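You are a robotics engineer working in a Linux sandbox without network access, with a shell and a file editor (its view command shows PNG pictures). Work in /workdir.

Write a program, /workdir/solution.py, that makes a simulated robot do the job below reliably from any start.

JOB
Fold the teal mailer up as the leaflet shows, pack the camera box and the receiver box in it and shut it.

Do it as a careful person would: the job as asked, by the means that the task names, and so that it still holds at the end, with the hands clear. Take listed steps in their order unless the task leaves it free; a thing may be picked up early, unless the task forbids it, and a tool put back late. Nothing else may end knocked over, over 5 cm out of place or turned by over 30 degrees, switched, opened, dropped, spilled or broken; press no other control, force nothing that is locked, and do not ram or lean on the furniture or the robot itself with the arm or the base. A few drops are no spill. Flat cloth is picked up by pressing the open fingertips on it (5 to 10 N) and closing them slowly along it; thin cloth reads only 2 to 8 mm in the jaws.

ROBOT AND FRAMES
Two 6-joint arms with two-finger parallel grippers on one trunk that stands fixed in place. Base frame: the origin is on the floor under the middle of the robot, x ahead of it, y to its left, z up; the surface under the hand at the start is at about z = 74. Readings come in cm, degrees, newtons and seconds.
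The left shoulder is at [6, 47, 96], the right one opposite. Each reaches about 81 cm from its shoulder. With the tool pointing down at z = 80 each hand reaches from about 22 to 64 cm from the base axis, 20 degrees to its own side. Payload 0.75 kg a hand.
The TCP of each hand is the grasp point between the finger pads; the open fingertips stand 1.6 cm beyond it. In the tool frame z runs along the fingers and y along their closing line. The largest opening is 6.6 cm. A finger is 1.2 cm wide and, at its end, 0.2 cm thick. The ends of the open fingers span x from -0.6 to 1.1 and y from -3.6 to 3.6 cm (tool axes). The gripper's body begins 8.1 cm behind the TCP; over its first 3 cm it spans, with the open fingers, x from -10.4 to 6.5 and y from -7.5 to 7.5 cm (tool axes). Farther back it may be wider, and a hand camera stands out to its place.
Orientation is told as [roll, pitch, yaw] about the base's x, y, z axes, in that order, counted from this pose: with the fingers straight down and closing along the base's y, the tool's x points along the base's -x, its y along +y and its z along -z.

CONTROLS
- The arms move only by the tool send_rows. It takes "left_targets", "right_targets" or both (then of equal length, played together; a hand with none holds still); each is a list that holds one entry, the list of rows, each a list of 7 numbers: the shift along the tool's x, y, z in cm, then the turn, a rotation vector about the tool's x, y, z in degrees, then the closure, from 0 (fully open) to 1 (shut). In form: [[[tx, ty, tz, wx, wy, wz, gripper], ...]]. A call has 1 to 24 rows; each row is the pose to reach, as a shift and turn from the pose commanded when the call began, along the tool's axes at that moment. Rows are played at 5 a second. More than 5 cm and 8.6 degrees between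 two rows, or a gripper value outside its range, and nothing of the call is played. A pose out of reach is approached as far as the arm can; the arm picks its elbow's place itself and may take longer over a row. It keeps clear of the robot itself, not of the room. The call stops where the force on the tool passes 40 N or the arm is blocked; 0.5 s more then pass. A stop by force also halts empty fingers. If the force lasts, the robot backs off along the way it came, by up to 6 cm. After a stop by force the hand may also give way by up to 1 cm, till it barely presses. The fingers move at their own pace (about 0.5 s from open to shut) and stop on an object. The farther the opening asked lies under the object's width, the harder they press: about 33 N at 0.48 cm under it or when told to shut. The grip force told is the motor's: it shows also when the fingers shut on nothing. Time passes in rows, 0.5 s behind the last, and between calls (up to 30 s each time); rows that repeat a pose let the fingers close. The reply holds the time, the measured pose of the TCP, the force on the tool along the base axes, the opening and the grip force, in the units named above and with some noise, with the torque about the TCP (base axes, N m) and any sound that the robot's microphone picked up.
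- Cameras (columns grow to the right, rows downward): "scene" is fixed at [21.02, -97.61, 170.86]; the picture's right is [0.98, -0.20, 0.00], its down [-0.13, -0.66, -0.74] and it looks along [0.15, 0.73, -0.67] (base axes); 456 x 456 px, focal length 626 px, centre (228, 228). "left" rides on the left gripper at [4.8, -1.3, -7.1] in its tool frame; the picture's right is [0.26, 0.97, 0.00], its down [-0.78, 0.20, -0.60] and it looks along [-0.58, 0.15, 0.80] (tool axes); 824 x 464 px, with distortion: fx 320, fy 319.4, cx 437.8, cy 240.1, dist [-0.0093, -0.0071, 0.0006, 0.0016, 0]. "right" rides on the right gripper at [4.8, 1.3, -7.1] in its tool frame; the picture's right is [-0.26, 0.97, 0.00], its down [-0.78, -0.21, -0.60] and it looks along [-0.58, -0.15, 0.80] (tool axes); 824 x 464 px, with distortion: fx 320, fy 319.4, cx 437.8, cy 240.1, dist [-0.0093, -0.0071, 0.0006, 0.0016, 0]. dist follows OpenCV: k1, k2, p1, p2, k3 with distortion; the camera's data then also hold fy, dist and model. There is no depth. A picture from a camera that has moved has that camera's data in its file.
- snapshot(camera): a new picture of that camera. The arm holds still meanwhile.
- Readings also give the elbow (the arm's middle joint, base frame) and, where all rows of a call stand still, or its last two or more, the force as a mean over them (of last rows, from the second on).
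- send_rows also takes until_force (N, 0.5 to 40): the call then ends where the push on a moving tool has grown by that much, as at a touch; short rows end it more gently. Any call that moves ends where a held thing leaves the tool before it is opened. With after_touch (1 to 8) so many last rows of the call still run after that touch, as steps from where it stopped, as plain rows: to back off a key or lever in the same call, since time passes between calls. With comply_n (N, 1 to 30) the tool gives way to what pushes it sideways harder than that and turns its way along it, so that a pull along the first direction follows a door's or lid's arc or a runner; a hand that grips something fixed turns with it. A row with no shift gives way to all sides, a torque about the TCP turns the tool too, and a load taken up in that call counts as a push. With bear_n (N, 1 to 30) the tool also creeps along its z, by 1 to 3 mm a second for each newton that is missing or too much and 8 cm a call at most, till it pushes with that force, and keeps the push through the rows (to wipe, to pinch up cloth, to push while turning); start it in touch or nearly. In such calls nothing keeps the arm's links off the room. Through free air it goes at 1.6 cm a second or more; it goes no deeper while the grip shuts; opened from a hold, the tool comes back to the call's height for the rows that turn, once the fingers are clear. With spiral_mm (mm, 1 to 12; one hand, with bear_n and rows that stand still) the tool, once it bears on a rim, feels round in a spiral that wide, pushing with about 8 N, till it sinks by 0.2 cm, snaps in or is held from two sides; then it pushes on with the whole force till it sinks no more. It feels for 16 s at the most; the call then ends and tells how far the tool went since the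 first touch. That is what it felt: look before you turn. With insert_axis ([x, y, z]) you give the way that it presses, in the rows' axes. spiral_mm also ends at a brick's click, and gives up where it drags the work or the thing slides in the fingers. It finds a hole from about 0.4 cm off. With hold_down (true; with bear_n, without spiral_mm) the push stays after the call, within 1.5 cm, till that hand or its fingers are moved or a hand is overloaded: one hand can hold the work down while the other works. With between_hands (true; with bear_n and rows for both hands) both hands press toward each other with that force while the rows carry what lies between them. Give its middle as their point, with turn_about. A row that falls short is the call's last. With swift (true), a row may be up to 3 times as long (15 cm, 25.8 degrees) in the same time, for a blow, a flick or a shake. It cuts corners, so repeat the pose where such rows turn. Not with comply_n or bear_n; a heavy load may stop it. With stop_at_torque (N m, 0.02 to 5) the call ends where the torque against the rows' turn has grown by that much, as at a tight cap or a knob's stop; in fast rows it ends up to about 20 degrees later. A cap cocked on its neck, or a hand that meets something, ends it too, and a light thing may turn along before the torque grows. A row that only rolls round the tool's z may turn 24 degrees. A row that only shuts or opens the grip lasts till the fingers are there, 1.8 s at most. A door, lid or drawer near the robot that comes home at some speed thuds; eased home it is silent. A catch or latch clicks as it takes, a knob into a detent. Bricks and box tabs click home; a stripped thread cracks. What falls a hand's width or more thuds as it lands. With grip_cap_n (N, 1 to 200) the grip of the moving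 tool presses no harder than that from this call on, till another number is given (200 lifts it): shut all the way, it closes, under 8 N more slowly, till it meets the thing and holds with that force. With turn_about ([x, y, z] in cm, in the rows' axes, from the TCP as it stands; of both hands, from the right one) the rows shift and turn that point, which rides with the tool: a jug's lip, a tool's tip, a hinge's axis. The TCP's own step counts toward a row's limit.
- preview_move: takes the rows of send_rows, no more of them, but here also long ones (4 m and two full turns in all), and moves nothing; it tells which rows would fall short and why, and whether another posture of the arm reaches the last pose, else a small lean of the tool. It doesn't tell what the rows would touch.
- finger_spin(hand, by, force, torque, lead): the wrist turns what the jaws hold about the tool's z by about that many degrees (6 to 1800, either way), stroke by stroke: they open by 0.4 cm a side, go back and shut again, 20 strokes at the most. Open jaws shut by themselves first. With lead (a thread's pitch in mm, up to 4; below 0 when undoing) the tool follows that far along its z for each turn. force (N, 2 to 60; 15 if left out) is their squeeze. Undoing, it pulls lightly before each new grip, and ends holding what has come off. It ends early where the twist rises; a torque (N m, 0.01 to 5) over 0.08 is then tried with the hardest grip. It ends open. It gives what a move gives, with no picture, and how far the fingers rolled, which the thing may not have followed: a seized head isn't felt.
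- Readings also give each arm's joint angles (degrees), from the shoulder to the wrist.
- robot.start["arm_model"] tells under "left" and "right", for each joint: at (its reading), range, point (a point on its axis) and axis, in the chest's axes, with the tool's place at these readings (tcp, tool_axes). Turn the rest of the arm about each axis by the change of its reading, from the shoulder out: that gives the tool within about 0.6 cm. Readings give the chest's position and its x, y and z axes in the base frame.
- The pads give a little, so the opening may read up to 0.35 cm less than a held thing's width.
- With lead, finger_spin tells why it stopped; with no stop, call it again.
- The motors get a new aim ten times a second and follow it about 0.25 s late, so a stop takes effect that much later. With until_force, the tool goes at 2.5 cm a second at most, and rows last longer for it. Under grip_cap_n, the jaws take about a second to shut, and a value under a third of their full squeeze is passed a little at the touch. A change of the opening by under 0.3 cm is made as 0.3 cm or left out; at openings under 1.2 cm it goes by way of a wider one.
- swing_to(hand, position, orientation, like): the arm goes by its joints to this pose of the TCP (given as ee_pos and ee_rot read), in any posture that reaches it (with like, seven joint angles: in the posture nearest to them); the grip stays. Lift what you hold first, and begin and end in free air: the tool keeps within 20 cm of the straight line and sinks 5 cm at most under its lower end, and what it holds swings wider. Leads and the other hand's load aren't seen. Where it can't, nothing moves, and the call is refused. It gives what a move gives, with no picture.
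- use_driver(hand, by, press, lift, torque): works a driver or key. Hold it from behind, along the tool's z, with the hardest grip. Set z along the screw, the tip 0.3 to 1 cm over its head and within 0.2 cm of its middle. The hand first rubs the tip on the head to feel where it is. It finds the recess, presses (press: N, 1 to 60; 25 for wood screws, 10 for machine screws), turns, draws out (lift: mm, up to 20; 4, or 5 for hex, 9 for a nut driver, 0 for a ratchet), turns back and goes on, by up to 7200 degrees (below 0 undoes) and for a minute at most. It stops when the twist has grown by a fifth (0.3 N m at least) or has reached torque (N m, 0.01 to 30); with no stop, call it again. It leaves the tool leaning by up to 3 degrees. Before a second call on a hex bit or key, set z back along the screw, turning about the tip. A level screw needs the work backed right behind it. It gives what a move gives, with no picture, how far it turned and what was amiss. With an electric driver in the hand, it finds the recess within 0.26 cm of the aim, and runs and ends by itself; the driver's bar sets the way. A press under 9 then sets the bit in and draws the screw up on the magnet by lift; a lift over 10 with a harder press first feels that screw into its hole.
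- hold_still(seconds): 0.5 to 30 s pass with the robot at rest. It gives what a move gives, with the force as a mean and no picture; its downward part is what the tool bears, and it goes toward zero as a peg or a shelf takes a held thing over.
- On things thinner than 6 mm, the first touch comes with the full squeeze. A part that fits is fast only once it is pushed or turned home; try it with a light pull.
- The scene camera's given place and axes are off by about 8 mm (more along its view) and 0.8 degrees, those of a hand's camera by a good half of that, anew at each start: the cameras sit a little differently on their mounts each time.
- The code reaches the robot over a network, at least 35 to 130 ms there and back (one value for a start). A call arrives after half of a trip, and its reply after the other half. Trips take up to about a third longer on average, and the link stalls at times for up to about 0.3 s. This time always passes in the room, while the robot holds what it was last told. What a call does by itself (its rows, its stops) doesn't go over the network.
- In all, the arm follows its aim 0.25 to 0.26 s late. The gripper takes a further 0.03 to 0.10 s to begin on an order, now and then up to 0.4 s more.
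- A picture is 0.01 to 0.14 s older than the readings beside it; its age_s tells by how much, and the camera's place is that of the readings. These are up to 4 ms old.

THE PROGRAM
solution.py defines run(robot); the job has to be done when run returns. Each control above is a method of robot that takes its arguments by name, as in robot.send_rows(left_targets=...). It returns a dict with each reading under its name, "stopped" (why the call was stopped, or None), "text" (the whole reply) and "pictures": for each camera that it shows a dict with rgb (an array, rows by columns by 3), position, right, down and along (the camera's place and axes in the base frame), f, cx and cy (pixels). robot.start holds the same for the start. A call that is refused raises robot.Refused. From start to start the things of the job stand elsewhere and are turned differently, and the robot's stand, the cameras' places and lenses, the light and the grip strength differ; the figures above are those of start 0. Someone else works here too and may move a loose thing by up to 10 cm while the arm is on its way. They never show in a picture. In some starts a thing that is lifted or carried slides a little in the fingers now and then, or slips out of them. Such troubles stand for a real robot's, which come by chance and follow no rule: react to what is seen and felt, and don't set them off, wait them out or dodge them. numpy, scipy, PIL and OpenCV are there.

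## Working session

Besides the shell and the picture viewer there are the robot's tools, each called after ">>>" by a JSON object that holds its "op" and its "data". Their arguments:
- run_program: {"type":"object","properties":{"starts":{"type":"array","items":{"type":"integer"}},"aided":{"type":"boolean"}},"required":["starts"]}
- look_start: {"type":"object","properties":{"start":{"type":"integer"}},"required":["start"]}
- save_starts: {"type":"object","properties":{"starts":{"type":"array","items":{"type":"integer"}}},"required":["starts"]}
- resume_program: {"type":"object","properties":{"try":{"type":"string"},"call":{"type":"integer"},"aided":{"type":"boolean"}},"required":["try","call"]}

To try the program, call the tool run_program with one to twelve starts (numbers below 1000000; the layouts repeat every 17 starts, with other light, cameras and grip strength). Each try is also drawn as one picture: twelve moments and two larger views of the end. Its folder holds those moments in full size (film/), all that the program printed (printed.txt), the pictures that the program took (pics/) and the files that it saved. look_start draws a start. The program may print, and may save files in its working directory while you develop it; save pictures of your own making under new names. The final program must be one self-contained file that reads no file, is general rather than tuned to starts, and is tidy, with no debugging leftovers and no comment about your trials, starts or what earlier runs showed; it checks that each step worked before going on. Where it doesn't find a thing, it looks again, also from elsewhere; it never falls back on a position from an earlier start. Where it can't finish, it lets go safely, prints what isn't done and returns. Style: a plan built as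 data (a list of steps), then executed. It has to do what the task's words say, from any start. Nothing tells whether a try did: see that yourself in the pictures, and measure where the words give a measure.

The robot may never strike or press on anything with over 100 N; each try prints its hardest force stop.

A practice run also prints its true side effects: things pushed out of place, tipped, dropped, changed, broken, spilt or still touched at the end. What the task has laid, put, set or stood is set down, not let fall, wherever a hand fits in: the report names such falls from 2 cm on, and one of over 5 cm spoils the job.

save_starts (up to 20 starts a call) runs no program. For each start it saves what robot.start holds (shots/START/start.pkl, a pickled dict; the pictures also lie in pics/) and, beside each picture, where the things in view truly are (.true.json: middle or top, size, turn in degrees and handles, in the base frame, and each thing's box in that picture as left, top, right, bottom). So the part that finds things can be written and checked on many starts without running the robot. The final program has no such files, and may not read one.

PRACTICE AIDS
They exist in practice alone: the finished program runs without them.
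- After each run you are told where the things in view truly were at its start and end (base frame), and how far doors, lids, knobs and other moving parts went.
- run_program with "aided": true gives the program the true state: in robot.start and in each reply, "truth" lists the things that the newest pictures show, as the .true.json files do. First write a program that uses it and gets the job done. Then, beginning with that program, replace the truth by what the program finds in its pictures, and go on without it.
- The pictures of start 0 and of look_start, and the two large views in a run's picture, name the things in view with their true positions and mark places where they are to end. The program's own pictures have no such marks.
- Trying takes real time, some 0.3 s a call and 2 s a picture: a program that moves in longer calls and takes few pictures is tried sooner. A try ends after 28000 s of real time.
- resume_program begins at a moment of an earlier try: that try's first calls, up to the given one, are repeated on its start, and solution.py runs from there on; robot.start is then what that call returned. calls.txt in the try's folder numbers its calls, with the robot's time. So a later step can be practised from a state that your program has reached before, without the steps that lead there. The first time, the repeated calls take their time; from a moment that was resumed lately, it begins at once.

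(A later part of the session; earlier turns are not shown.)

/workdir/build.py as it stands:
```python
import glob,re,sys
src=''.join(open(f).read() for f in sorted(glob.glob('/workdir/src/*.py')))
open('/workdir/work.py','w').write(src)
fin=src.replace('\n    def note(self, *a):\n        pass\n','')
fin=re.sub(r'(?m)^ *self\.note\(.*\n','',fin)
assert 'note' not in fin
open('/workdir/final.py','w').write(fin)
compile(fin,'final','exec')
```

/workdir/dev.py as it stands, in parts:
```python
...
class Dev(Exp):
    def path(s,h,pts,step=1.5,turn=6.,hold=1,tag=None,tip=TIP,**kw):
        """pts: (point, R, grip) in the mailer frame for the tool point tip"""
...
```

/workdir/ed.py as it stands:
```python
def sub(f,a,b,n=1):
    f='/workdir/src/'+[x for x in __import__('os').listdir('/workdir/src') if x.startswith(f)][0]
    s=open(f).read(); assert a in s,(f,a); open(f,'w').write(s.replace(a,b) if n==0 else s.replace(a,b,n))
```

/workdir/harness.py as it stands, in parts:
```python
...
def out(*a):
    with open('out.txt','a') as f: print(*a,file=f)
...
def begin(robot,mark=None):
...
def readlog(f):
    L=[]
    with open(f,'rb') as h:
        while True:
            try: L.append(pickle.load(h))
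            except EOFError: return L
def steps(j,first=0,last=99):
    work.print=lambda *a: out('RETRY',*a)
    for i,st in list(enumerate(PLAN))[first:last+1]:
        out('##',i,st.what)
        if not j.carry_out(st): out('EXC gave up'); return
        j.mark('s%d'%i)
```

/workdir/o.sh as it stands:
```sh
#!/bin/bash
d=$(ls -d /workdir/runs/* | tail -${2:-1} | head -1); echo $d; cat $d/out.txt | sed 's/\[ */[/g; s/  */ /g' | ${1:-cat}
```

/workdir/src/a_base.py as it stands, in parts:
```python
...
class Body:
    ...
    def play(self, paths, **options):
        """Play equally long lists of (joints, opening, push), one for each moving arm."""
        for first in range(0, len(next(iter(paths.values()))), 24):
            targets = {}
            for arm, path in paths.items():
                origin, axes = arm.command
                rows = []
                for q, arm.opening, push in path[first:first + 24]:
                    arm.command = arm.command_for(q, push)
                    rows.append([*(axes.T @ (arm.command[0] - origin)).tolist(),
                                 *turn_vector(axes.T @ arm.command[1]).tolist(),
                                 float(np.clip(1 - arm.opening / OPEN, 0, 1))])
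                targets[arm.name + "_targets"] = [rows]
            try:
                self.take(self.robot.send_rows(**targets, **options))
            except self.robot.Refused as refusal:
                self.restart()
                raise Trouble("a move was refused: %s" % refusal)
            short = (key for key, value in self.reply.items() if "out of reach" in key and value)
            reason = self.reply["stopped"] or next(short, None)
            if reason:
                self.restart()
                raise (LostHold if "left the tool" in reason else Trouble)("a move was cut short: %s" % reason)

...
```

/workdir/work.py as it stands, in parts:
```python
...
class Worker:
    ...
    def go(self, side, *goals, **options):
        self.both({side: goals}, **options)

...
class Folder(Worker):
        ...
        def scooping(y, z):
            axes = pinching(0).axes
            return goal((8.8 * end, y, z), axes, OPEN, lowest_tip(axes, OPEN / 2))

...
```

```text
truly, at the start (base frame, cm): teal mailer middle [33.6, 1.6, 74.1], turned -104.0 degrees; camera box middle [30.4, 32.8, 75.0], turned 107.0 degrees; teal mailer inside top [34.0, 1.5, 74.3], turned -104.0 degrees; receiver box middle [32.2, -37.0, 74.9], turned 0.0 degrees; teal mailer right wall top middle [29.7, -13.9, 74.1], turned to 0.0 degrees (shut 90.0, open 0.0); teal mailer right inner wall middle [28.8, -17.2, 74.1], turned to 0.0 degrees (shut 90.0, open 0.0); teal mailer right outer wall middle [30.5, -10.5, 74.1], turned to -0.0 degrees (shut 90.0, open 0.0); teal mailer right back ear middle [39.2, -11.7, 74.1], turned to 0.0 degrees (shut 90.0, open 0.0); teal mailer left outer wall middle [36.7, 13.7, 74.1], turned to -0.0 degrees (shut 90.0, open 0.0); teal mailer left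 front ear middle [28.0, 14.9, 74.1], turned to -0.0 degrees (shut 90.0, open 0.0); teal mailer left wall top middle [37.5, 17.1, 74.1], turned to 0.0 degrees (shut 90.0, open 0.0); teal mailer left inner wall middle [38.4, 20.4, 74.1], turned to 0.0 degrees (shut 90.0, open 0.0); teal mailer right front ear middle [22.4, -7.4, 74.1], turned to -0.0 degrees (shut 90.0, open 0.0); teal mailer front wall middle [25.1, 3.7, 74.1], turned to 0.0 degrees (shut 90.0, open 0.0); teal mailer left back ear middle [44.8, 10.6, 74.1], turned to 0.0 degrees (shut 90.0, open 0.0); teal mailer right lid wing middle [48.0, -12.9, 74.1], turned to 0.0 degrees (shut 90.0, open 0.0)
truly, at the end (base frame, cm): teal mailer right wall top middle [41.7, -9.5, 80.4], turned to 93.0 degrees (shut 90.0, open 0.0); teal mailer left wall top middle [40.9, 8.5, 80.4], turned to 93.5 degrees (shut 90.0, open 0.0); teal mailer right lid wing middle [41.8, -8.7, 77.9], turned to 89.0 degrees (shut 90.0, open 0.0); teal mailer right outer wall middle [41.7, -9.8, 77.3], turned to 89.6 degrees (shut 90.0, open 0.0); teal mailer right inner wall middle [41.7, -9.1, 77.3], turned to 86.3 degrees (shut 90.0, open 0.0); teal mailer left lid wing middle [41.0, 7.7, 77.9], turned to 88.9 degrees (shut 90.0, open 0.0); teal mailer left outer wall middle [40.9, 8.8, 77.3], turned to 89.6 degrees (shut 90.0, open 0.0); teal mailer left inner wall middle [40.9, 8.1, 77.3], turned to 85.9 degrees (shut 90.0, open 0.0); teal mailer lid middle [41.3, -0.5, 80.2], turned to 91.5 degrees (shut 90.0, open 0.0); teal mailer front wall middle [35.6, -0.8, 77.3], turned to 89.2 degrees (shut 90.0, open 0.0); teal mailer tuck flap middle [35.9, -0.7, 77.2], turned to 88.1 degrees (shut 90.0, open 0.0); teal mailer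 back wall middle [46.9, -0.2, 77.3], turned to 90.9 degrees (shut 90.0, open 0.0)
truly, parts that move: teal mailer right wall top turns from 90 (shut) to 0 (open) degrees: 0 at the start, -0.6 to 98.7 on the way, 93 at the end; teal mailer right inner wall turns from 90 (shut) to 0 (open) degrees: 0 at the start, 0 to 106.8 on the way, 86.3 at the end; teal mailer right outer wall turns from 90 (shut) to 0 (open) degrees: -0 at the start, -14.7 to 90.4 on the way, 89.6 at the end; teal mailer right back ear turns from 90 (shut) to 0 (open) degrees: 0 at the start, -13.9 to 143.4 on the way, 89.5 at the end; teal mailer left outer wall turns from 90 (shut) to 0 (open) degrees: -0 at the start, -1.8 to 91.6 on the way, 89.6 at the end; teal mailer left front ear turns from 90 (shut) to 0 (open) degrees: -0 at the start, -47.5 to 139.9 on the way, 89.5 at the end; teal mailer left wall top turns from 90 (shut) to 0 (open) degrees: 0 at the start, -0.7 to 95.2 on the way, 93.5 at the end; teal mailer left inner wall turns from 90 (shut) to 0 (open) degrees: 0 at the start, -0.1 to 107.2 on the way, 85.9 at the end
The mailer is folded, packed and shut.

start 1010: the program ran to its end; ended at 1067 s after 533 calls; force stops 0; side effects: none; picture: runs/113_start1010/film.png
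truly, at the start (base frame, cm): teal mailer middle [34.8, -12.3, 74.1], turned -89.0 degrees; camera box middle [35.3, 23.6, 75.0], turned 42.0 degrees; teal mailer inside top [35.2, -12.3, 74.3], turned -89.0 degrees; receiver box middle [40.2, -41.2, 74.9], turned 33.0 degrees; teal mailer left inner wall middle [34.5, 7.1, 74.1], turned to 0.0 degrees (shut 90.0, open 0.0); teal mailer left wall top middle [34.6, 3.6, 74.1], turned to 0.0 degrees (shut 90.0, open 0.0); teal mailer left outer wall middle [34.7, 0.2, 74.1], turned to -0.0 degrees (shut 90.0, open 0.0); teal mailer left front ear middle [26.0, -1.0, 74.1], turned to -0.0 degrees (shut 90.0, open 0.0); teal mailer left back ear middle [43.3, -0.7, 74.1], turned to 0.0 degrees (shut 90.0, open 0.0); teal mailer left lid wing middle [52.2, -1.6, 74.1], turned to 0.0 degrees (shut 90.0, open 0.0); teal mailer right inner wall middle [35.1, -31.8, 74.1], turned to 0.0 degrees (shut 90.0, open 0.0); teal mailer front wall middle [26.1, -12.5, 74.1], turned to -0.0 degrees (shut 90.0, open 0.0); teal mailer right wall top middle [35.1, -28.3, 74.1], turned to 0.0 degrees (shut 90.0, open 0.0); teal mailer back wall middle [43.7, -12.2, 74.1], turned to 0.0 degrees (shut 90.0, open 0.0); teal mailer right outer wall middle [35.0, -24.8, 74.1], turned to 0.0 degrees (shut 90.0, open 0.0); teal mailer right back ear middle [43.7, -23.7, 74.1], turned to 0.0 degrees (shut 90.0, open 0.0)
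truly, at the end (base frame, cm): teal mailer right wall top middle [40.5, -9.3, 80.4], turned to 93.4 degrees (shut 90.0, open 0.0); teal mailer left wall top middle [39.7, 8.7, 80.4], turned to 93.6 degrees (shut 90.0, open 0.0); teal mailer right lid wing middle [40.6, -8.5, 77.9], turned to 89.0 degrees (shut 90.0, open 0.0); teal mailer right outer wall middle [40.5, -9.7, 77.3], turned to 89.6 degrees (shut 90.0, open 0.0); teal mailer right inner wall middle [40.5, -8.9, 77.3], turned to 86.0 degrees (shut 90.0, open 0.0); teal mailer left lid wing middle [39.9, 7.9, 77.9], turned to 88.7 degrees (shut 90.0, open 0.0); teal mailer left outer wall middle [39.7, 9.0, 77.3], turned to 89.6 degrees (shut 90.0, open 0.0); teal mailer left inner wall middle [39.7, 8.3, 77.3], turned to 86.0 degrees (shut 90.0, open 0.0); teal mailer lid middle [40.2, -0.3, 80.2], turned to 91.5 degrees (shut 90.0, open 0.0); teal mailer front wall middle [34.4, -0.6, 77.3], turned to 89.3 degrees (shut 90.0, open 0.0); teal mailer tuck flap middle [34.7, -0.5, 77.2], turned to 88.1 degrees (shut 90.0, open 0.0); teal mailer back wall middle [45.7, -0.1, 77.3], turned to 90.9 degrees (shut 90.0, open 0.0)
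truly, parts that move: teal mailer left inner wall turns from 90 (shut) to 0 (open) degrees: 0 at the start, -1.6 to 107.2 on the way, 86 at the end; teal mailer left wall top turns from 90 (shut) to 0 (open) degrees: 0 at the start, -0.5 to 96.3 on the way, 93.6 at the end; teal mailer left outer wall turns from 90 (shut) to 0 (open) degrees: -0 at the start, -0.4 to 90.7 on the way, 89.6 at the end; teal mailer left front ear turns from 90 (shut) to 0 (open) degrees: -0 at the start, -47.1 to 141.8 on the way, 89.5 at the end; teal mailer left back ear turns from 90 (shut) to 0 (open) degrees: 0 at the start, -75.7 to 143.8 on the way, 89.5 at the end; teal mailer left lid wing turns from 90 (shut) to 0 (open) degrees: 0 at the start, 0 to 92.1 on the way, 88.7 at the end; teal mailer right inner wall turns from 90 (shut) to 0 (open) degrees: 0 at the start, -1.6 to 109.1 on the way, 86 at the end; teal mailer front wall turns from 90 (shut) to 0 (open) degrees: -0 at the start, -0 to 151.1 on the way, 89.3 at the end
The mailer is folded, packed and shut.

start 1011: the program ran to its end; ended at 1051 s after 512 calls; force stops 0; side effects: none; picture: runs/113_start1011/film.png
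truly, at the start (base frame, cm): teal mailer middle [34.1, -9.3, 74.1], turned -111.0 degrees; camera box middle [32.3, 27.1, 75.0], turned -23.0 degrees; teal mailer inside top [34.4, -9.4, 74.3], turned -111.0 degrees; receiver box middle [33.0, -40.9, 74.9], turned -27.0 degrees; teal mailer left front ear middle [30.1, 4.5, 74.1], turned to -0.0 degrees (shut 90.0, open 0.0); teal mailer left wall top middle [39.8, 5.6, 74.1], turned to 0.0 degrees (shut 90.0, open 0.0); teal mailer left inner wall middle [41.0, 8.8, 74.1], turned to 0.0 degrees (shut 90.0, open 0.0); teal mailer left outer wall middle [38.5, 2.4, 74.1], turned to -0.0 degrees (shut 90.0, open 0.0); teal mailer left back ear middle [46.3, -1.7, 74.1], turned to 0.0 degrees (shut 90.0, open 0.0); teal mailer front wall middle [25.9, -6.2, 74.1], turned to 0.0 degrees (shut 90.0, open 0.0); teal mailer right back ear middle [38.1, -23.1, 74.1], turned to 0.0 degrees (shut 90.0, open 0.0); teal mailer right lid wing middle [46.6, -25.4, 74.1], turned to 0.0 degrees (shut 90.0, open 0.0); teal mailer back wall middle [42.3, -12.5, 74.1], turned to -0.0 degrees (shut 90.0, open 0.0); teal mailer right wall top middle [28.4, -24.2, 74.1], turned to 0.0 degrees (shut 90.0, open 0.0); teal mailer left lid wing middle [54.1, -5.7, 74.1], turned to 0.0 degrees (shut 90.0, open 0.0); teal mailer right outer wall middle [29.6, -21.0, 74.1], turned to -0.0 degrees (shut 90.0, open 0.0)
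truly, at the end (base frame, cm): teal mailer left wall top middle [40.4, 8.9, 80.4], turned to 92.8 degrees (shut 90.0, open 0.0); teal mailer right wall top middle [41.1, -9.1, 80.4], turned to 93.4 degrees (shut 90.0, open 0.0); teal mailer left lid wing middle [40.5, 8.1, 77.9], turned to 88.9 degrees (shut 90.0, open 0.0); teal mailer left outer wall middle [40.3, 9.2, 77.3], turned to 89.6 degrees (shut 90.0, open 0.0); teal mailer right lid wing middle [41.2, -8.4, 77.9], turned to 89.0 degrees (shut 90.0, open 0.0); teal mailer right outer wall middle [41.2, -9.5, 77.3], turned to 89.6 degrees (shut 90.0, open 0.0); teal mailer left inner wall middle [40.4, 8.5, 77.3], turned to 86.7 degrees (shut 90.0, open 0.0); teal mailer right inner wall middle [41.1, -8.8, 77.3], turned to 86.0 degrees (shut 90.0, open 0.0); teal mailer lid middle [40.8, -0.1, 80.2], turned to 91.5 degrees (shut 90.0, open 0.0); teal mailer front wall middle [35.1, -0.4, 77.3], turned to 89.3 degrees (shut 90.0, open 0.0); teal mailer tuck flap middle [35.4, -0.4, 77.2], turned to 88.1 degrees (shut 90.0, open 0.0); teal mailer back wall middle [46.3, 0.1, 77.3], turned to 90.9 degrees (shut 90.0, open 0.0)
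truly, parts that move: teal mailer left front ear turns from 90 (shut) to 0 (open) degrees: -0 at the start, -44.6 to 143 on the way, 89.5 at the end; teal mailer left wall top turns from 90 (shut) to 0 (open) degrees: 0 at the start, -0.6 to 94.1 on the way, 92.8 at the end; teal mailer left inner wall turns from 90 (shut) to 0 (open) degrees: 0 at the start, 0 to 109.5 on the way, 86.7 at the end; teal mailer left outer wall turns from 90 (shut) to 0 (open) degrees: -0 at the start, -0.7 to 90.7 on the way, 89.6 at the end; teal mailer left back ear turns from 90 (shut) to 0 (open) degrees: 0 at the start, -77 to 142.7 on the way, 89.5 at the end; teal mailer front wall turns from 90 (shut) to 0 (open) degrees: 0 at the start, 0 to 149.8 on the way, 89.3 at the end; teal mailer right back ear turns from 90 (shut) to 0 (open) degrees: 0 at the start, -11.7 to 142.7 on the way, 89.5 at the end; teal mailer right lid wing turns from 90 (shut) to 0 (open) degrees: 0 at the start, 0 to 91.8 on the way, 89 at the end
The mailer is folded, packed and shut.
```

View /workdir/runs/113_start1000/film.png

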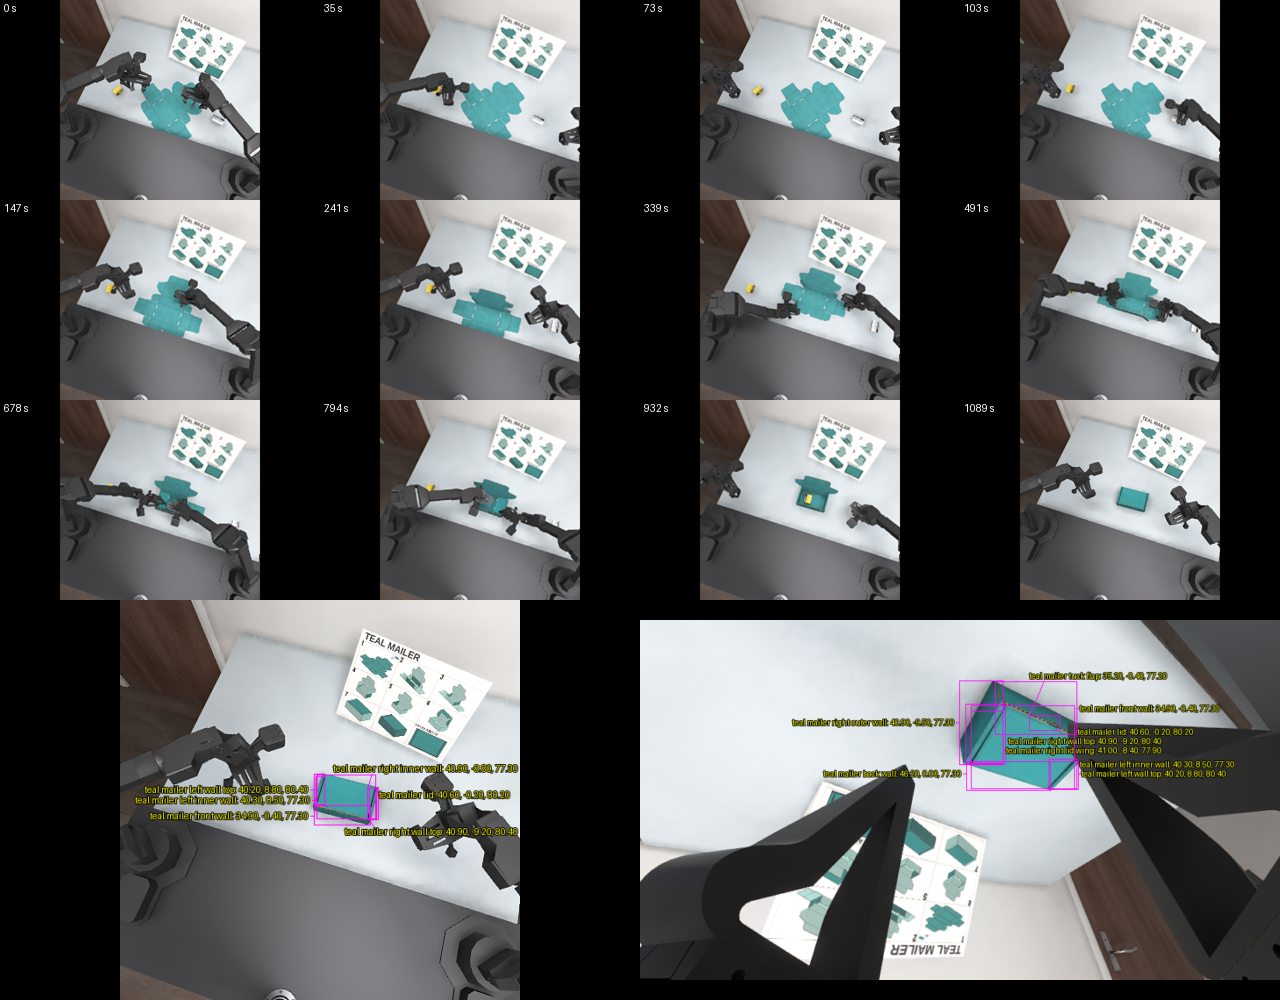

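```bash
cd /workdir; grep -n -i -E 'stop|force' runs/113_start1000/calls.txt | head; sed -n 150,200p runs/113_start1000/calls.txt | tr '\n' ';' | sed 's/send_rows/sr/g'; echo; ls runs/113_start1000/pics/*.png | xargs -n1 basename | tr '\n' ' '; cat mont.py
```

```text
150 280.7 s sr;151 282.1 s sr;152 284.6 s sr;153 286.8 s sr;154 288.6 s sr;155 289.4 s sr;156 290.6 s sr;157 292.1 s sr;158 293.9 s sr;159 294.7 s swing_to;160 295.9 s sr;161 297.4 s sr;162 299.4 s sr;163 300.2 s swing_to;164 303.5 s sr;165 304.6 s hold_still;166 304.6 s snapshot;167 304.7 s snapshot;168 307.4 s sr;169 308.7 s sr;170 309.5 s sr;171 310.2 s sr;172 312.0 s sr;173 314.5 s sr;174 315.9 s sr;175 316.6 s sr;176 317.4 s sr;177 319.1 s sr;178 321.2 s sr;179 324.6 s sr;180 326.0 s sr;181 328.5 s sr;182 330.7 s sr;183 332.5 s sr;184 335.4 s sr;185 337.4 s sr;186 339.1 s sr;187 340.5 s sr;188 341.3 s sr;189 342.1 s sr;190 343.7 s sr;191 349.1 s sr;192 354.5 s sr;193 358.4 s sr;194 389.0 s hold_still;195 394.3 s sr;196 395.5 s sr;197 397.3 s sr;198 399.1 s sr;199 404.1 s sr;200 405.2 s hold_still;
000_left.png 000_right.png 000_scene.png 004_scene.png 008_left.png 012_left.png 016_left.png 020_left.png 023_left.png 027_left.png 032_right.png 036_right.png 040_right.png 044_right.png 047_right.png 051_right.png 053_scene.png 054_scene.png 057_left.png 061_left.png 076_right.png 080_right.png 096_left.png 097_right.png 110_left.png 111_right.png 152_left.png 153_right.png 165_left.png 166_right.png 197_left.png 198_right.png 236_left.png 237_right.png 249_left.png 250_right.png 295_left.png 296_right.png 334_left.png 335_right.png 393_left.png 394_right.png 452_left.png 453_right.png 464_left.png 465_right.png 468_left.png 471_left.png 495_left.png 501_right.png 504_right.png 525_right.png 531_left.png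 532_right.png 549_left.png 550_right.png 569_right.png 591_left.png 592_right.png #!/usr/bin/env python3
"""mont.py out cols scale files... (file:x0,y0,x1,y1 crops)"""
import sys
from PIL import Image, ImageDraw
out,cols,sc=sys.argv[1],int(sys.argv[2]),float(sys.argv[3])
ims=[]
for f in sys.argv[4:]:
    crop=None
    if ':' in f: f,c=f.split(':'); crop=tuple(map(int,c.split(',')))
    im=Image.open(f).convert('RGB')
    if crop: im=im.crop(crop)
    im=im.resize((int(im.width*sc),int(im.height*sc)),Image.LANCZOS)
    ImageDraw.Draw(im).text((3,3),f.split('/')[-1][:-4],fill=(255,0,0))
    ims.append(im)
w=max(i.width for i in ims); h=max(i.height for i in ims)
M=Image.new('RGB',(w*cols,h*((len(ims)+cols-1)//cols)))
for k,i in enumerate(ims): M.paste(i,(w*(k%cols),h*(k//cols)))
M.save('/workdir/pics/'+out+'.png')
```

```bash
cd /workdir; cat > packed.py <<'E'
import sys,glob
from PIL import Image, ImageDraw
runs=sorted(glob.glob('/workdir/runs/%s_*'%sys.argv[1]))
W,H=240,200
M=Image.new('RGB',(W*6,H*((len(runs)+2)//3)))
for k,r in enumerate(runs):
    P=sorted(glob.glob(r+'/pics/*.png'))
    for j,f in enumerate((P[-7],P[-2])):
        im=Image.open(f).convert('RGB').crop((270,20,570,270)).resize((W,H),Image.LANCZOS)
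        ImageDraw.Draw(im).text((3,3),r.split('start')[-1]+' '+f.split('/')[-1][:-4],fill=(255,0,0))
        M.paste(im,(W*(2*(k%3)+j),H*(k//3)))
M.save('/workdir/pics/packed.png')
E
python3 packed.py 113
```

```text
(no output)
```

View /workdir/pics/packed.png

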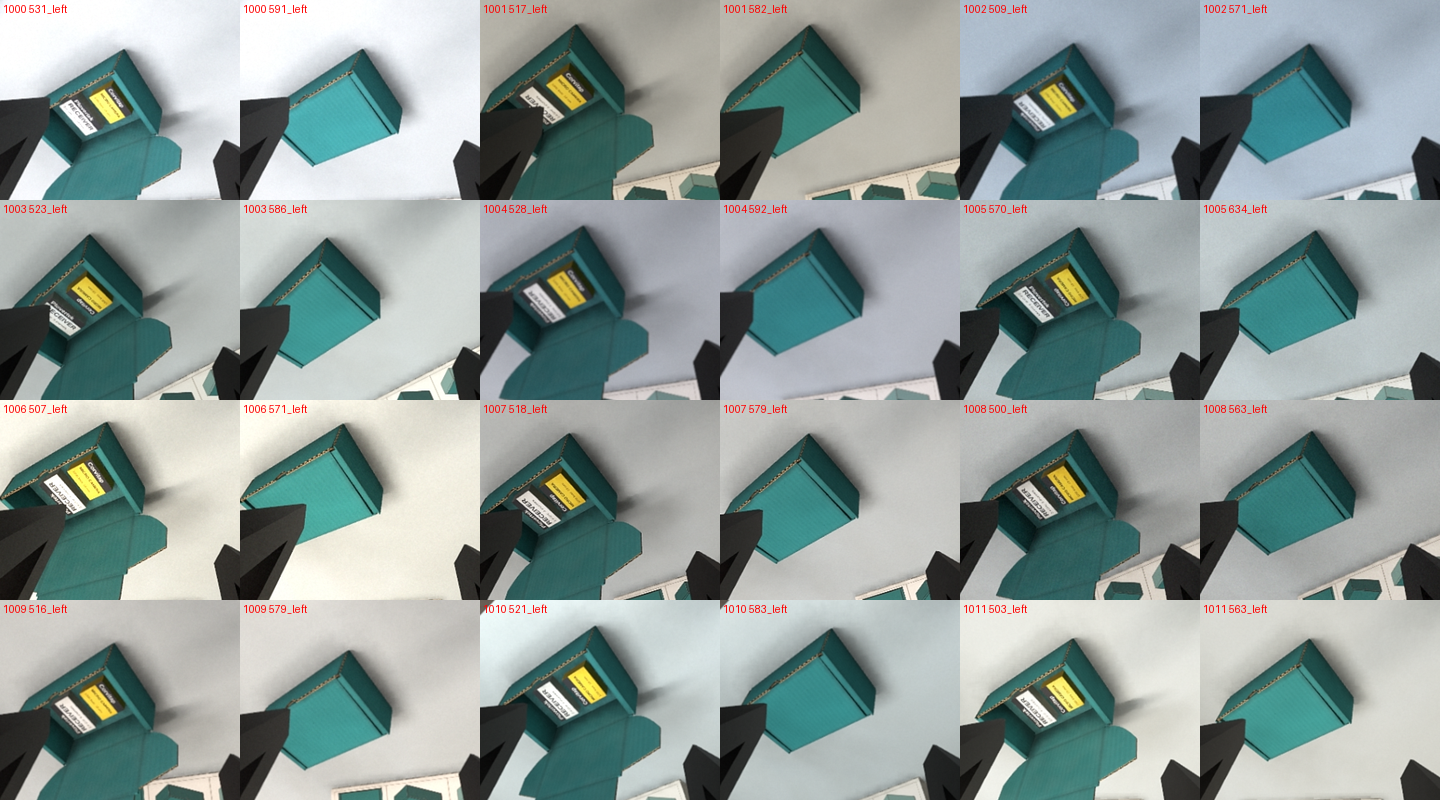

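```bash
cd /workdir
sed -n 128,157p runs/113_start1000/calls.txt | tr '\n' ';' | sed 's/send_rows/sr/g'; cat > solution.py <<'E'
import sys; sys.path.insert(0,'/workdir')
from harness import *
@guarded
def run(robot):
    j=begin(robot); steps(j,0,7)
E
```

```text
128 246.6 s sr;129 247.4 s sr;130 248.3 s sr;131 249.1 s sr;132 250.7 s sr;133 255.5 s sr;134 257.4 s sr;135 259.8 s sr;136 260.9 s hold_still;137 260.9 s snapshot;138 261.0 s snapshot;139 263.8 s sr;140 265.1 s sr;141 265.9 s sr;142 266.6 s sr;143 268.5 s sr;144 270.7 s sr;145 272.1 s sr;146 272.8 s sr;147 273.6 s sr;148 275.1 s sr;149 277.3 s sr;150 280.7 s sr;151 282.1 s sr;152 284.6 s sr;153 286.8 s sr;154 288.6 s sr;155 289.4 s sr;156 290.6 s sr;157 292.1 s sr;
```

>>> {"op": "run_program", "data": {"starts": [1000], "aided": true}}

```text
start 1000: the program ran to its end; ended at 363 s after 175 calls; force stops 0; side effects: none; picture: runs/114_start1000/film.png
truly, at the start (base frame, cm): teal mailer middle [31.6, 2.2, 74.1], turned -128.0 degrees; camera box middle [36.0, 37.3, 75.0], turned 158.0 degrees; teal mailer inside top [31.9, 1.9, 74.3], turned -128.0 degrees; receiver box middle [36.6, -32.0, 74.9], turned -101.0 degrees; teal mailer right back ear middle [31.4, -12.2, 74.1], turned to 0.0 degrees (shut 90.0, open 0.0); teal mailer right lid wing middle [38.9, -16.9, 74.1], turned to 0.0 degrees (shut 90.0, open 0.0); teal mailer back wall middle [38.6, -3.2, 74.1], turned to -0.0 degrees (shut 90.0, open 0.0); teal mailer right outer wall middle [23.9, -7.7, 74.1], turned to -0.0 degrees (shut 90.0, open 0.0); teal mailer right wall top middle [21.8, -10.4, 74.1], turned to 0.0 degrees (shut 90.0, open 0.0); teal mailer lid middle [45.4, -8.6, 74.1], turned to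 -0.0 degrees (shut 90.0, open 0.0); teal mailer right inner wall middle [19.7, -13.1, 74.1], turned to 0.0 degrees (shut 90.0, open 0.0); teal mailer right front ear middle [17.7, -1.5, 74.1], turned to -0.0 degrees (shut 90.0, open 0.0); teal mailer tuck flap middle [51.9, -13.7, 74.1], turned to -0.0 degrees (shut 90.0, open 0.0); teal mailer left front ear middle [31.9, 16.6, 74.1], turned to -0.0 degrees (shut 90.0, open 0.0); teal mailer front wall middle [24.7, 7.6, 74.1], turned to 0.0 degrees (shut 90.0, open 0.0); teal mailer left back ear middle [45.5, 5.9, 74.1], turned to 0.0 degrees (shut 90.0, open 0.0)
truly, at the end (base frame, cm): teal mailer middle [41.1, 0.0, 74.2], turned -90.0 degrees; camera box middle [36.2, 42.9, 75.0], turned -180.0 degrees; teal mailer inside top [41.5, 0.0, 74.3], turned -90.0 degrees; receiver box middle [35.8, -43.1, 74.9], turned 179.0 degrees; teal mailer right lid wing middle [48.2, -10.6, 85.9], turned to 0.1 degrees (shut 90.0, open 0.0); teal mailer left lid wing middle [48.4, 10.5, 85.9], turned to 0.1 degrees (shut 90.0, open 0.0); teal mailer left front ear middle [35.3, 11.6, 77.2], turned to -4.7 degrees (shut 90.0, open 0.0); teal mailer right front ear middle [34.5, -11.3, 77.2], turned to -18.9 degrees (shut 90.0, open 0.0); teal mailer tuck flap middle [49.4, 0.0, 94.0], turned to -0.0 degrees (shut 90.0, open 0.0); teal mailer left inner wall middle [41.3, 19.4, 74.3], turned to 0.2 degrees (shut 90.0, open 0.0); teal mailer right inner wall middle [40.9, -19.4, 74.1], turned to 0.4 degrees (shut 90.0, open 0.0); teal mailer left wall top middle [41.2, 16.0, 74.2], turned to 0.6 degrees (shut 90.0, open 0.0); teal mailer right wall top middle [41.0, -16.0, 74.2], turned to -0.4 degrees (shut 90.0, open 0.0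); teal mailer lid middle [48.3, 0.0, 85.8], turned to 0.0 degrees (shut 90.0, open 0.0); teal mailer left outer wall middle [41.2, 12.5, 74.2], turned to 0.6 degrees (shut 90.0, open 0.0); teal mailer right outer wall middle [41.0, -12.5, 74.2], turned to 0.0 degrees (shut 90.0, open 0.0)
truly, parts that move: teal mailer right back ear turns from 90 (shut) to 0 (open) degrees: 0 at the start, -13.7 to 0.1 on the way, -0.9 at the end; teal mailer right lid wing turns from 90 (shut) to 0 (open) degrees: 0 at the start, 0 to 0.1 on the way, 0.1 at the end; teal mailer back wall turns from 90 (shut) to 0 (open) degrees: -0 at the start, -0 to 142.7 on the way, 79.8 at the end; teal mailer right outer wall turns from 90 (shut) to 0 (open) degrees: -0 at the start, -14.3 to 0.3 on the way, 0 at the end; teal mailer right wall top turns from 90 (shut) to 0 (open) degrees: 0 at the start, -0.5 to 4.1 on the way, -0.4 at the end; teal mailer lid turns from 90 (shut) to 0 (open) degrees: -0 at the start, -0 to -0 on the way, 0 at the end; teal mailer right inner wall turns from 90 (shut) to 0 (open) degrees: 0 at the start, 0 to 6.5 on the way, 0.4 at the end; teal mailer right front ear turns from 90 (shut) to 0 (open) degrees: -0 at the start, -36.8 to 1.1 on the way, -18.9 at the end
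```

```bash
cd /workdir; cp old/final_113.py solution.py; ./o.sh | sed -n '/## 6/,$p' | cut -c1-200
```

```text
## 6 slide the mailer out
133 slid l tip[-2.7 13.6 0.3] e[-0.2 0.1 0. ] F[-10 4 15] w0.00/24 B=79 Ri=0 LFe=1 LBe=-34 Lt=1 M=(41.2,-0.3,74.1,-1.0,0)
133 slid r tip[-2.8 13.5 0.3] e[-0.3 -0. 0. ] F[-9 4 14] w0.00/26 
138 look [40.7 -0.1 -0.8] d [-0.5 0.3 0.2] n 456 s [0. 0.01] B=80/79 LBe=-35/-34 RBe=-1/-1 0.3s
MARK s6 call 138 t=262 LBe=-34 B=79
## 7 fold the front wall up
150 at l tip[-8.8 13.9 0.1] e[-0.4 -0.2 0. ] F[-5 14 2] w6.60/0 B=80 LBe=-35 M=(41.2,-0.3,74.2,-1.0,0)
151 arc l tip[-8.8 13. 3.2] e[-0.4 0.3 -0.5] F[1 4 -3] w6.60/0 LFe=38 M=(41.2,-0.4,74.2,-1.0,0)
153 low l tip[-8.9 15.3 0.7] e[-0.1 -0. 0.1] F[0 1 3] w6.60/0 RFe=0 LFe=14
154 in l tip[-8.4 13.1 0.6] e[0.4 1.2 -0.4] F[-4 11 7] w6.60/0 LFe=22
156 shut l tip[-8.8 9.4 2.2] e[-0.2 -0.3 -0.1] F[5 -11 -5] w0.20/33 RFe=1 LFe=71 LBe=-36 M=(41.2,-0.3,74.2,-1.0,0)
167 held l tip[-3.7 10.6 3.2] e[-0.3 0.1 0.4] F[-9 9 11] w0.30/33 Ro=-2 Ri=1 RFe=-37 LFe=-47 F=150 Lo=1 M=(41.2,0.0,74.2,-1.0,1)
169 back l tip[-5.3 11.1 3.4] e[-0. -0.1 0.3] F[-4 2 8] w0.17/33 Ro=-7 Rt=2 Ri=3 RFe=-19 LFe=2 F=95 LBe=-37 Lo=2 M=(41.1,0.0,74.4,0.0,2)
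170 off l tip[-4.7 16.8 7.2] e[-0.2 0.1 -0.3] F[5 -3 -6] w2.48/0 Ro=0 Rt=0 Ri=0 LFe=-5 F=89 Lo=1 M=(41.1,0.0,74.1,0.0,0)
175 look [40.6 0.3 -0.5] d [-0.5 0.3 -0.5] n 495 s [0.01 0. ] F=87/89 B=83/82 LFe=-2/-5 LBe=-37/-37 RFe=-0/-19 RBe=-1/-1 1.4s
MARK s7 call 175 t=363 LFe=-5 RFe=-19 LBe=-37 F=89 B=82
```

```bash
cd /workdir; cat > t41.py <<'E'
from harness import *
import glob,re,sys
for L in readlog('runs/114_start1000/log.pkl'):
    if 143<=L['n']<=158: print(L['n'],[(k[0],v[5],v[6]) for k,v in L['arms'].items()])
for r in sorted(glob.glob('runs/110_*')):
    lines=open(r+'/out.txt').read().split('\n'); tag={}; 
    for l in lines:
        m=re.match(r'(\d+) ([a-z]+)',l)
        if m: tag[int(m.group(1))]=m.group(2)
    marks=[int(x) for x in re.findall(r'MARK s\d+ call (\d+)','\n'.join(lines))]
    best={}
    for L in readlog(r+'/log.pkl'):
        for k,v in L['arms'].items():
            f=np.linalg.norm(v[5]); st=int(np.searchsorted(marks,L['n']))
            t=next((tag[n] for n in range(L['n'],L['n']+12) if n in tag),'')
            if f>best.get(st,(0,))[0]: best[st]=(f,k[0],t)
    print(r[-8:],' '.join('s%d:%.0f%s-%s'%(s,*b) for s,b in best.items() if b[0]>27))
E
python3 t41.py; grep -h -E '^[0-9]+ in l' runs/110_*/out.txt | sed 's/\[ */[/g; s/  */ /g' | cut -c1-70
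```

```text
143 [('l', [2.2, -3.6, 0.1], False), ('r', [1.4, 2.7, -5.0], True)]
144 [('l', [0.8, -1.3, -0.7], False), ('r', [-0.9, -1.8, 18.3], True)]
145 [('l', [-3.5, 4.2, 1.8], True), ('r', [-0.9, -1.8, 17.6], False)]
146 [('l', [-0.2, 0.3, 2.1], True), ('r', [-0.6, -2.3, 18.5], False)]
147 [('l', [-3.6, 5.2, 1.6], True), ('r', [0.2, -2.5, 18.6], False)]
148 [('l', [0.3, 0.5, -3.4], True), ('r', [0.1, -2.4, 18.5], False)]
149 [('l', [0.1, -0.1, 7.7], True), ('r', [1.0, -1.7, 18.1], False)]
150 [('l', [-4.3, 14.1, 1.7], True), ('r', [-1.0, -2.7, 19.7], False)]
151 [('l', [1.5, 4.2, -3.3], True), ('r', [-0.3, -1.3, 19.2], False)]
152 [('l', [2.2, -3.9, -3.6], True), ('r', [-0.1, -2.3, 18.8], False)]
153 [('l', [-0.3, 1.3, 3.2], True), ('r', [-0.6, -0.9, 20.0], False)]
154 [('l', [-3.9, 11.4, 6.6], True), ('r', [-0.2, -2.0, 20.7], False)]
155 [('l', [-0.3, 6.2, 2.9], True), ('r', [-0.6, -1.5, 18.8], False)]
156 [('l', [4.6, -10.8, -4.6], True), ('r', [0.0, -1.3, 18.6], False)]
157 [('l', [1.5, -4.8, 0.4], False), ('r', [0.4, 2.4, -4.0], True)]
158 [('l', [0.8, -4.3, 0.7], False), ('r', [6.1, 4.2, -2.8], True)]
start207 
start213 s10:27l-shut s11:30l-press s12:28r-press
start215 s11:29l-press
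start225 
start234 s12:27r-press
start235 s11:28l-press s12:35r-press
start236 s11:28l-press s12:31r-press
start237 s12:29r-press
start245 s11:28l-press s12:27r-press
start248 s11:29l-press s12:29r-press
start257 
_start28 
118 in l tip[8.8 12.4 0.8] e[0. 0.5 -0.1] F[-8 6 2] w6.60/0 LBe=28
166 in l tip[-8.5 12.7 0.8] e[0.4 0.8 -0.1] F[-2 8 3] w6.60/0 LFe=33
118 in l tip[9. 12.3 0.7] e[0.2 0.4 -0.2] F[-9 6 3] w6.57/0 LBe=27
164 in l tip[-8.6 12.6 0.8] e[0.3 0.7 -0.1] F[-2 6 3] w6.61/1 LFe=31
139 in l tip[8.9 12.6 0.7] e[0.1 0.6 -0.2] F[-7 6 3] w6.60/0 LBe=25
186 in l tip[-8.7 12.6 0.8] e[0.1 0.7 -0.1] F[-1 6 3] w6.60/0 LFe=30
92 in l tip[9. 12.4 0.8] e[0.2 0.5 -0.1] F[-7 5 2] w6.61/1 LBe=27 M=(3
138 in l tip[-8.6 12.5 0.8] e[0.3 0.6 -0.1] F[-1 7 4] w6.61/0 LFe=34
96 in l tip[8.9 12.3 0.8] e[0.2 0.3 -0.1] F[-6 5 3] w6.60/0 LBe=29
143 in l tip[-8.4 12.6 0.7] e[0.4 0.7 -0.3] F[0 8 4] w6.60/1 LFe=33
119 in l tip[8.8 12.5 0.9] e[0.1 0.6 -0. ] F[-6 6 3] w6.60/0 Lt=0 LBe=
165 in l tip[-8.6 12.5 0.8] e[0.3 0.6 -0.1] F[-2 4 3] w6.60/0 LFe=30
95 in l tip[8.8 12.4 0.8] e[0.1 0.5 -0.1] F[-7 6 3] w6.59/0 LBe=28
141 in l tip[-8.4 13.7 0.3] e[0.5 1.7 -0.7] F[-6 18 7] w6.59/0 LFe=15 
99 in l tip[8.9 12.4 0.8] e[0.2 0.5 -0.1] F[-7 7 2] w6.59/1 LBe=28
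143 in l tip[-8.5 13.6 0.4] e[0.4 1.7 -0.6] F[-6 17 6] w6.59/0 LFe=13 
92 in l tip[8.9 12.4 0.8] e[0.1 0.5 -0.2] F[-8 7 3] w6.59/0 LBe=27 M=(
139 in l tip[-8.5 12.7 0.7] e[0.4 0.8 -0.2] F[-1 7 3] w6.59/2 LFe=33
101 in l tip[9. 12.3 0.8] e[0.2 0.4 -0.1] F[-7 5 3] w6.59/0 LBe=27
148 in l tip[-8.5 12.4 0.9] e[0.3 0.5 -0.1] F[-1 7 2] w6.59/0 LFe=38
107 in l tip[9. 12.6 0.7] e[0.3 0.6 -0.2] F[-9 7 3] w6.60/0 LBe=26
151 in l tip[-8.5 13.8 0.2] e[0.4 1.9 -0.8] F[-6 18 5] w6.60/0 LFe=10 
137 in l tip[9. 12.4 0.8] e[0.2 0.5 -0.1] F[-6 5 3] w6.60/0 LBe=26
185 in l tip[-8.6 12.5 0.8] e[0.3 0.6 -0.2] F[-2 6 3] w6.60/0 LFe=32
```

```bash
cd /workdir; python3 - <<'E'
from ed import sub
sub('e','self.go(side, scooping(13.8, 0.6), scooping(11.9, 0.9), step=0.5)','self.go(side, scooping(13.7, 0.65), scooping(13.1, 1.5), scooping(12.1, 2.1), step=0.4)')
E
python3 build.py; cat > solution.py <<'E'
import sys; sys.path.insert(0,'/workdir')
from harness import *
@guarded
def run(robot):
    j=begin(robot); steps(j,0,7)
E
```

```text
(no output)
```

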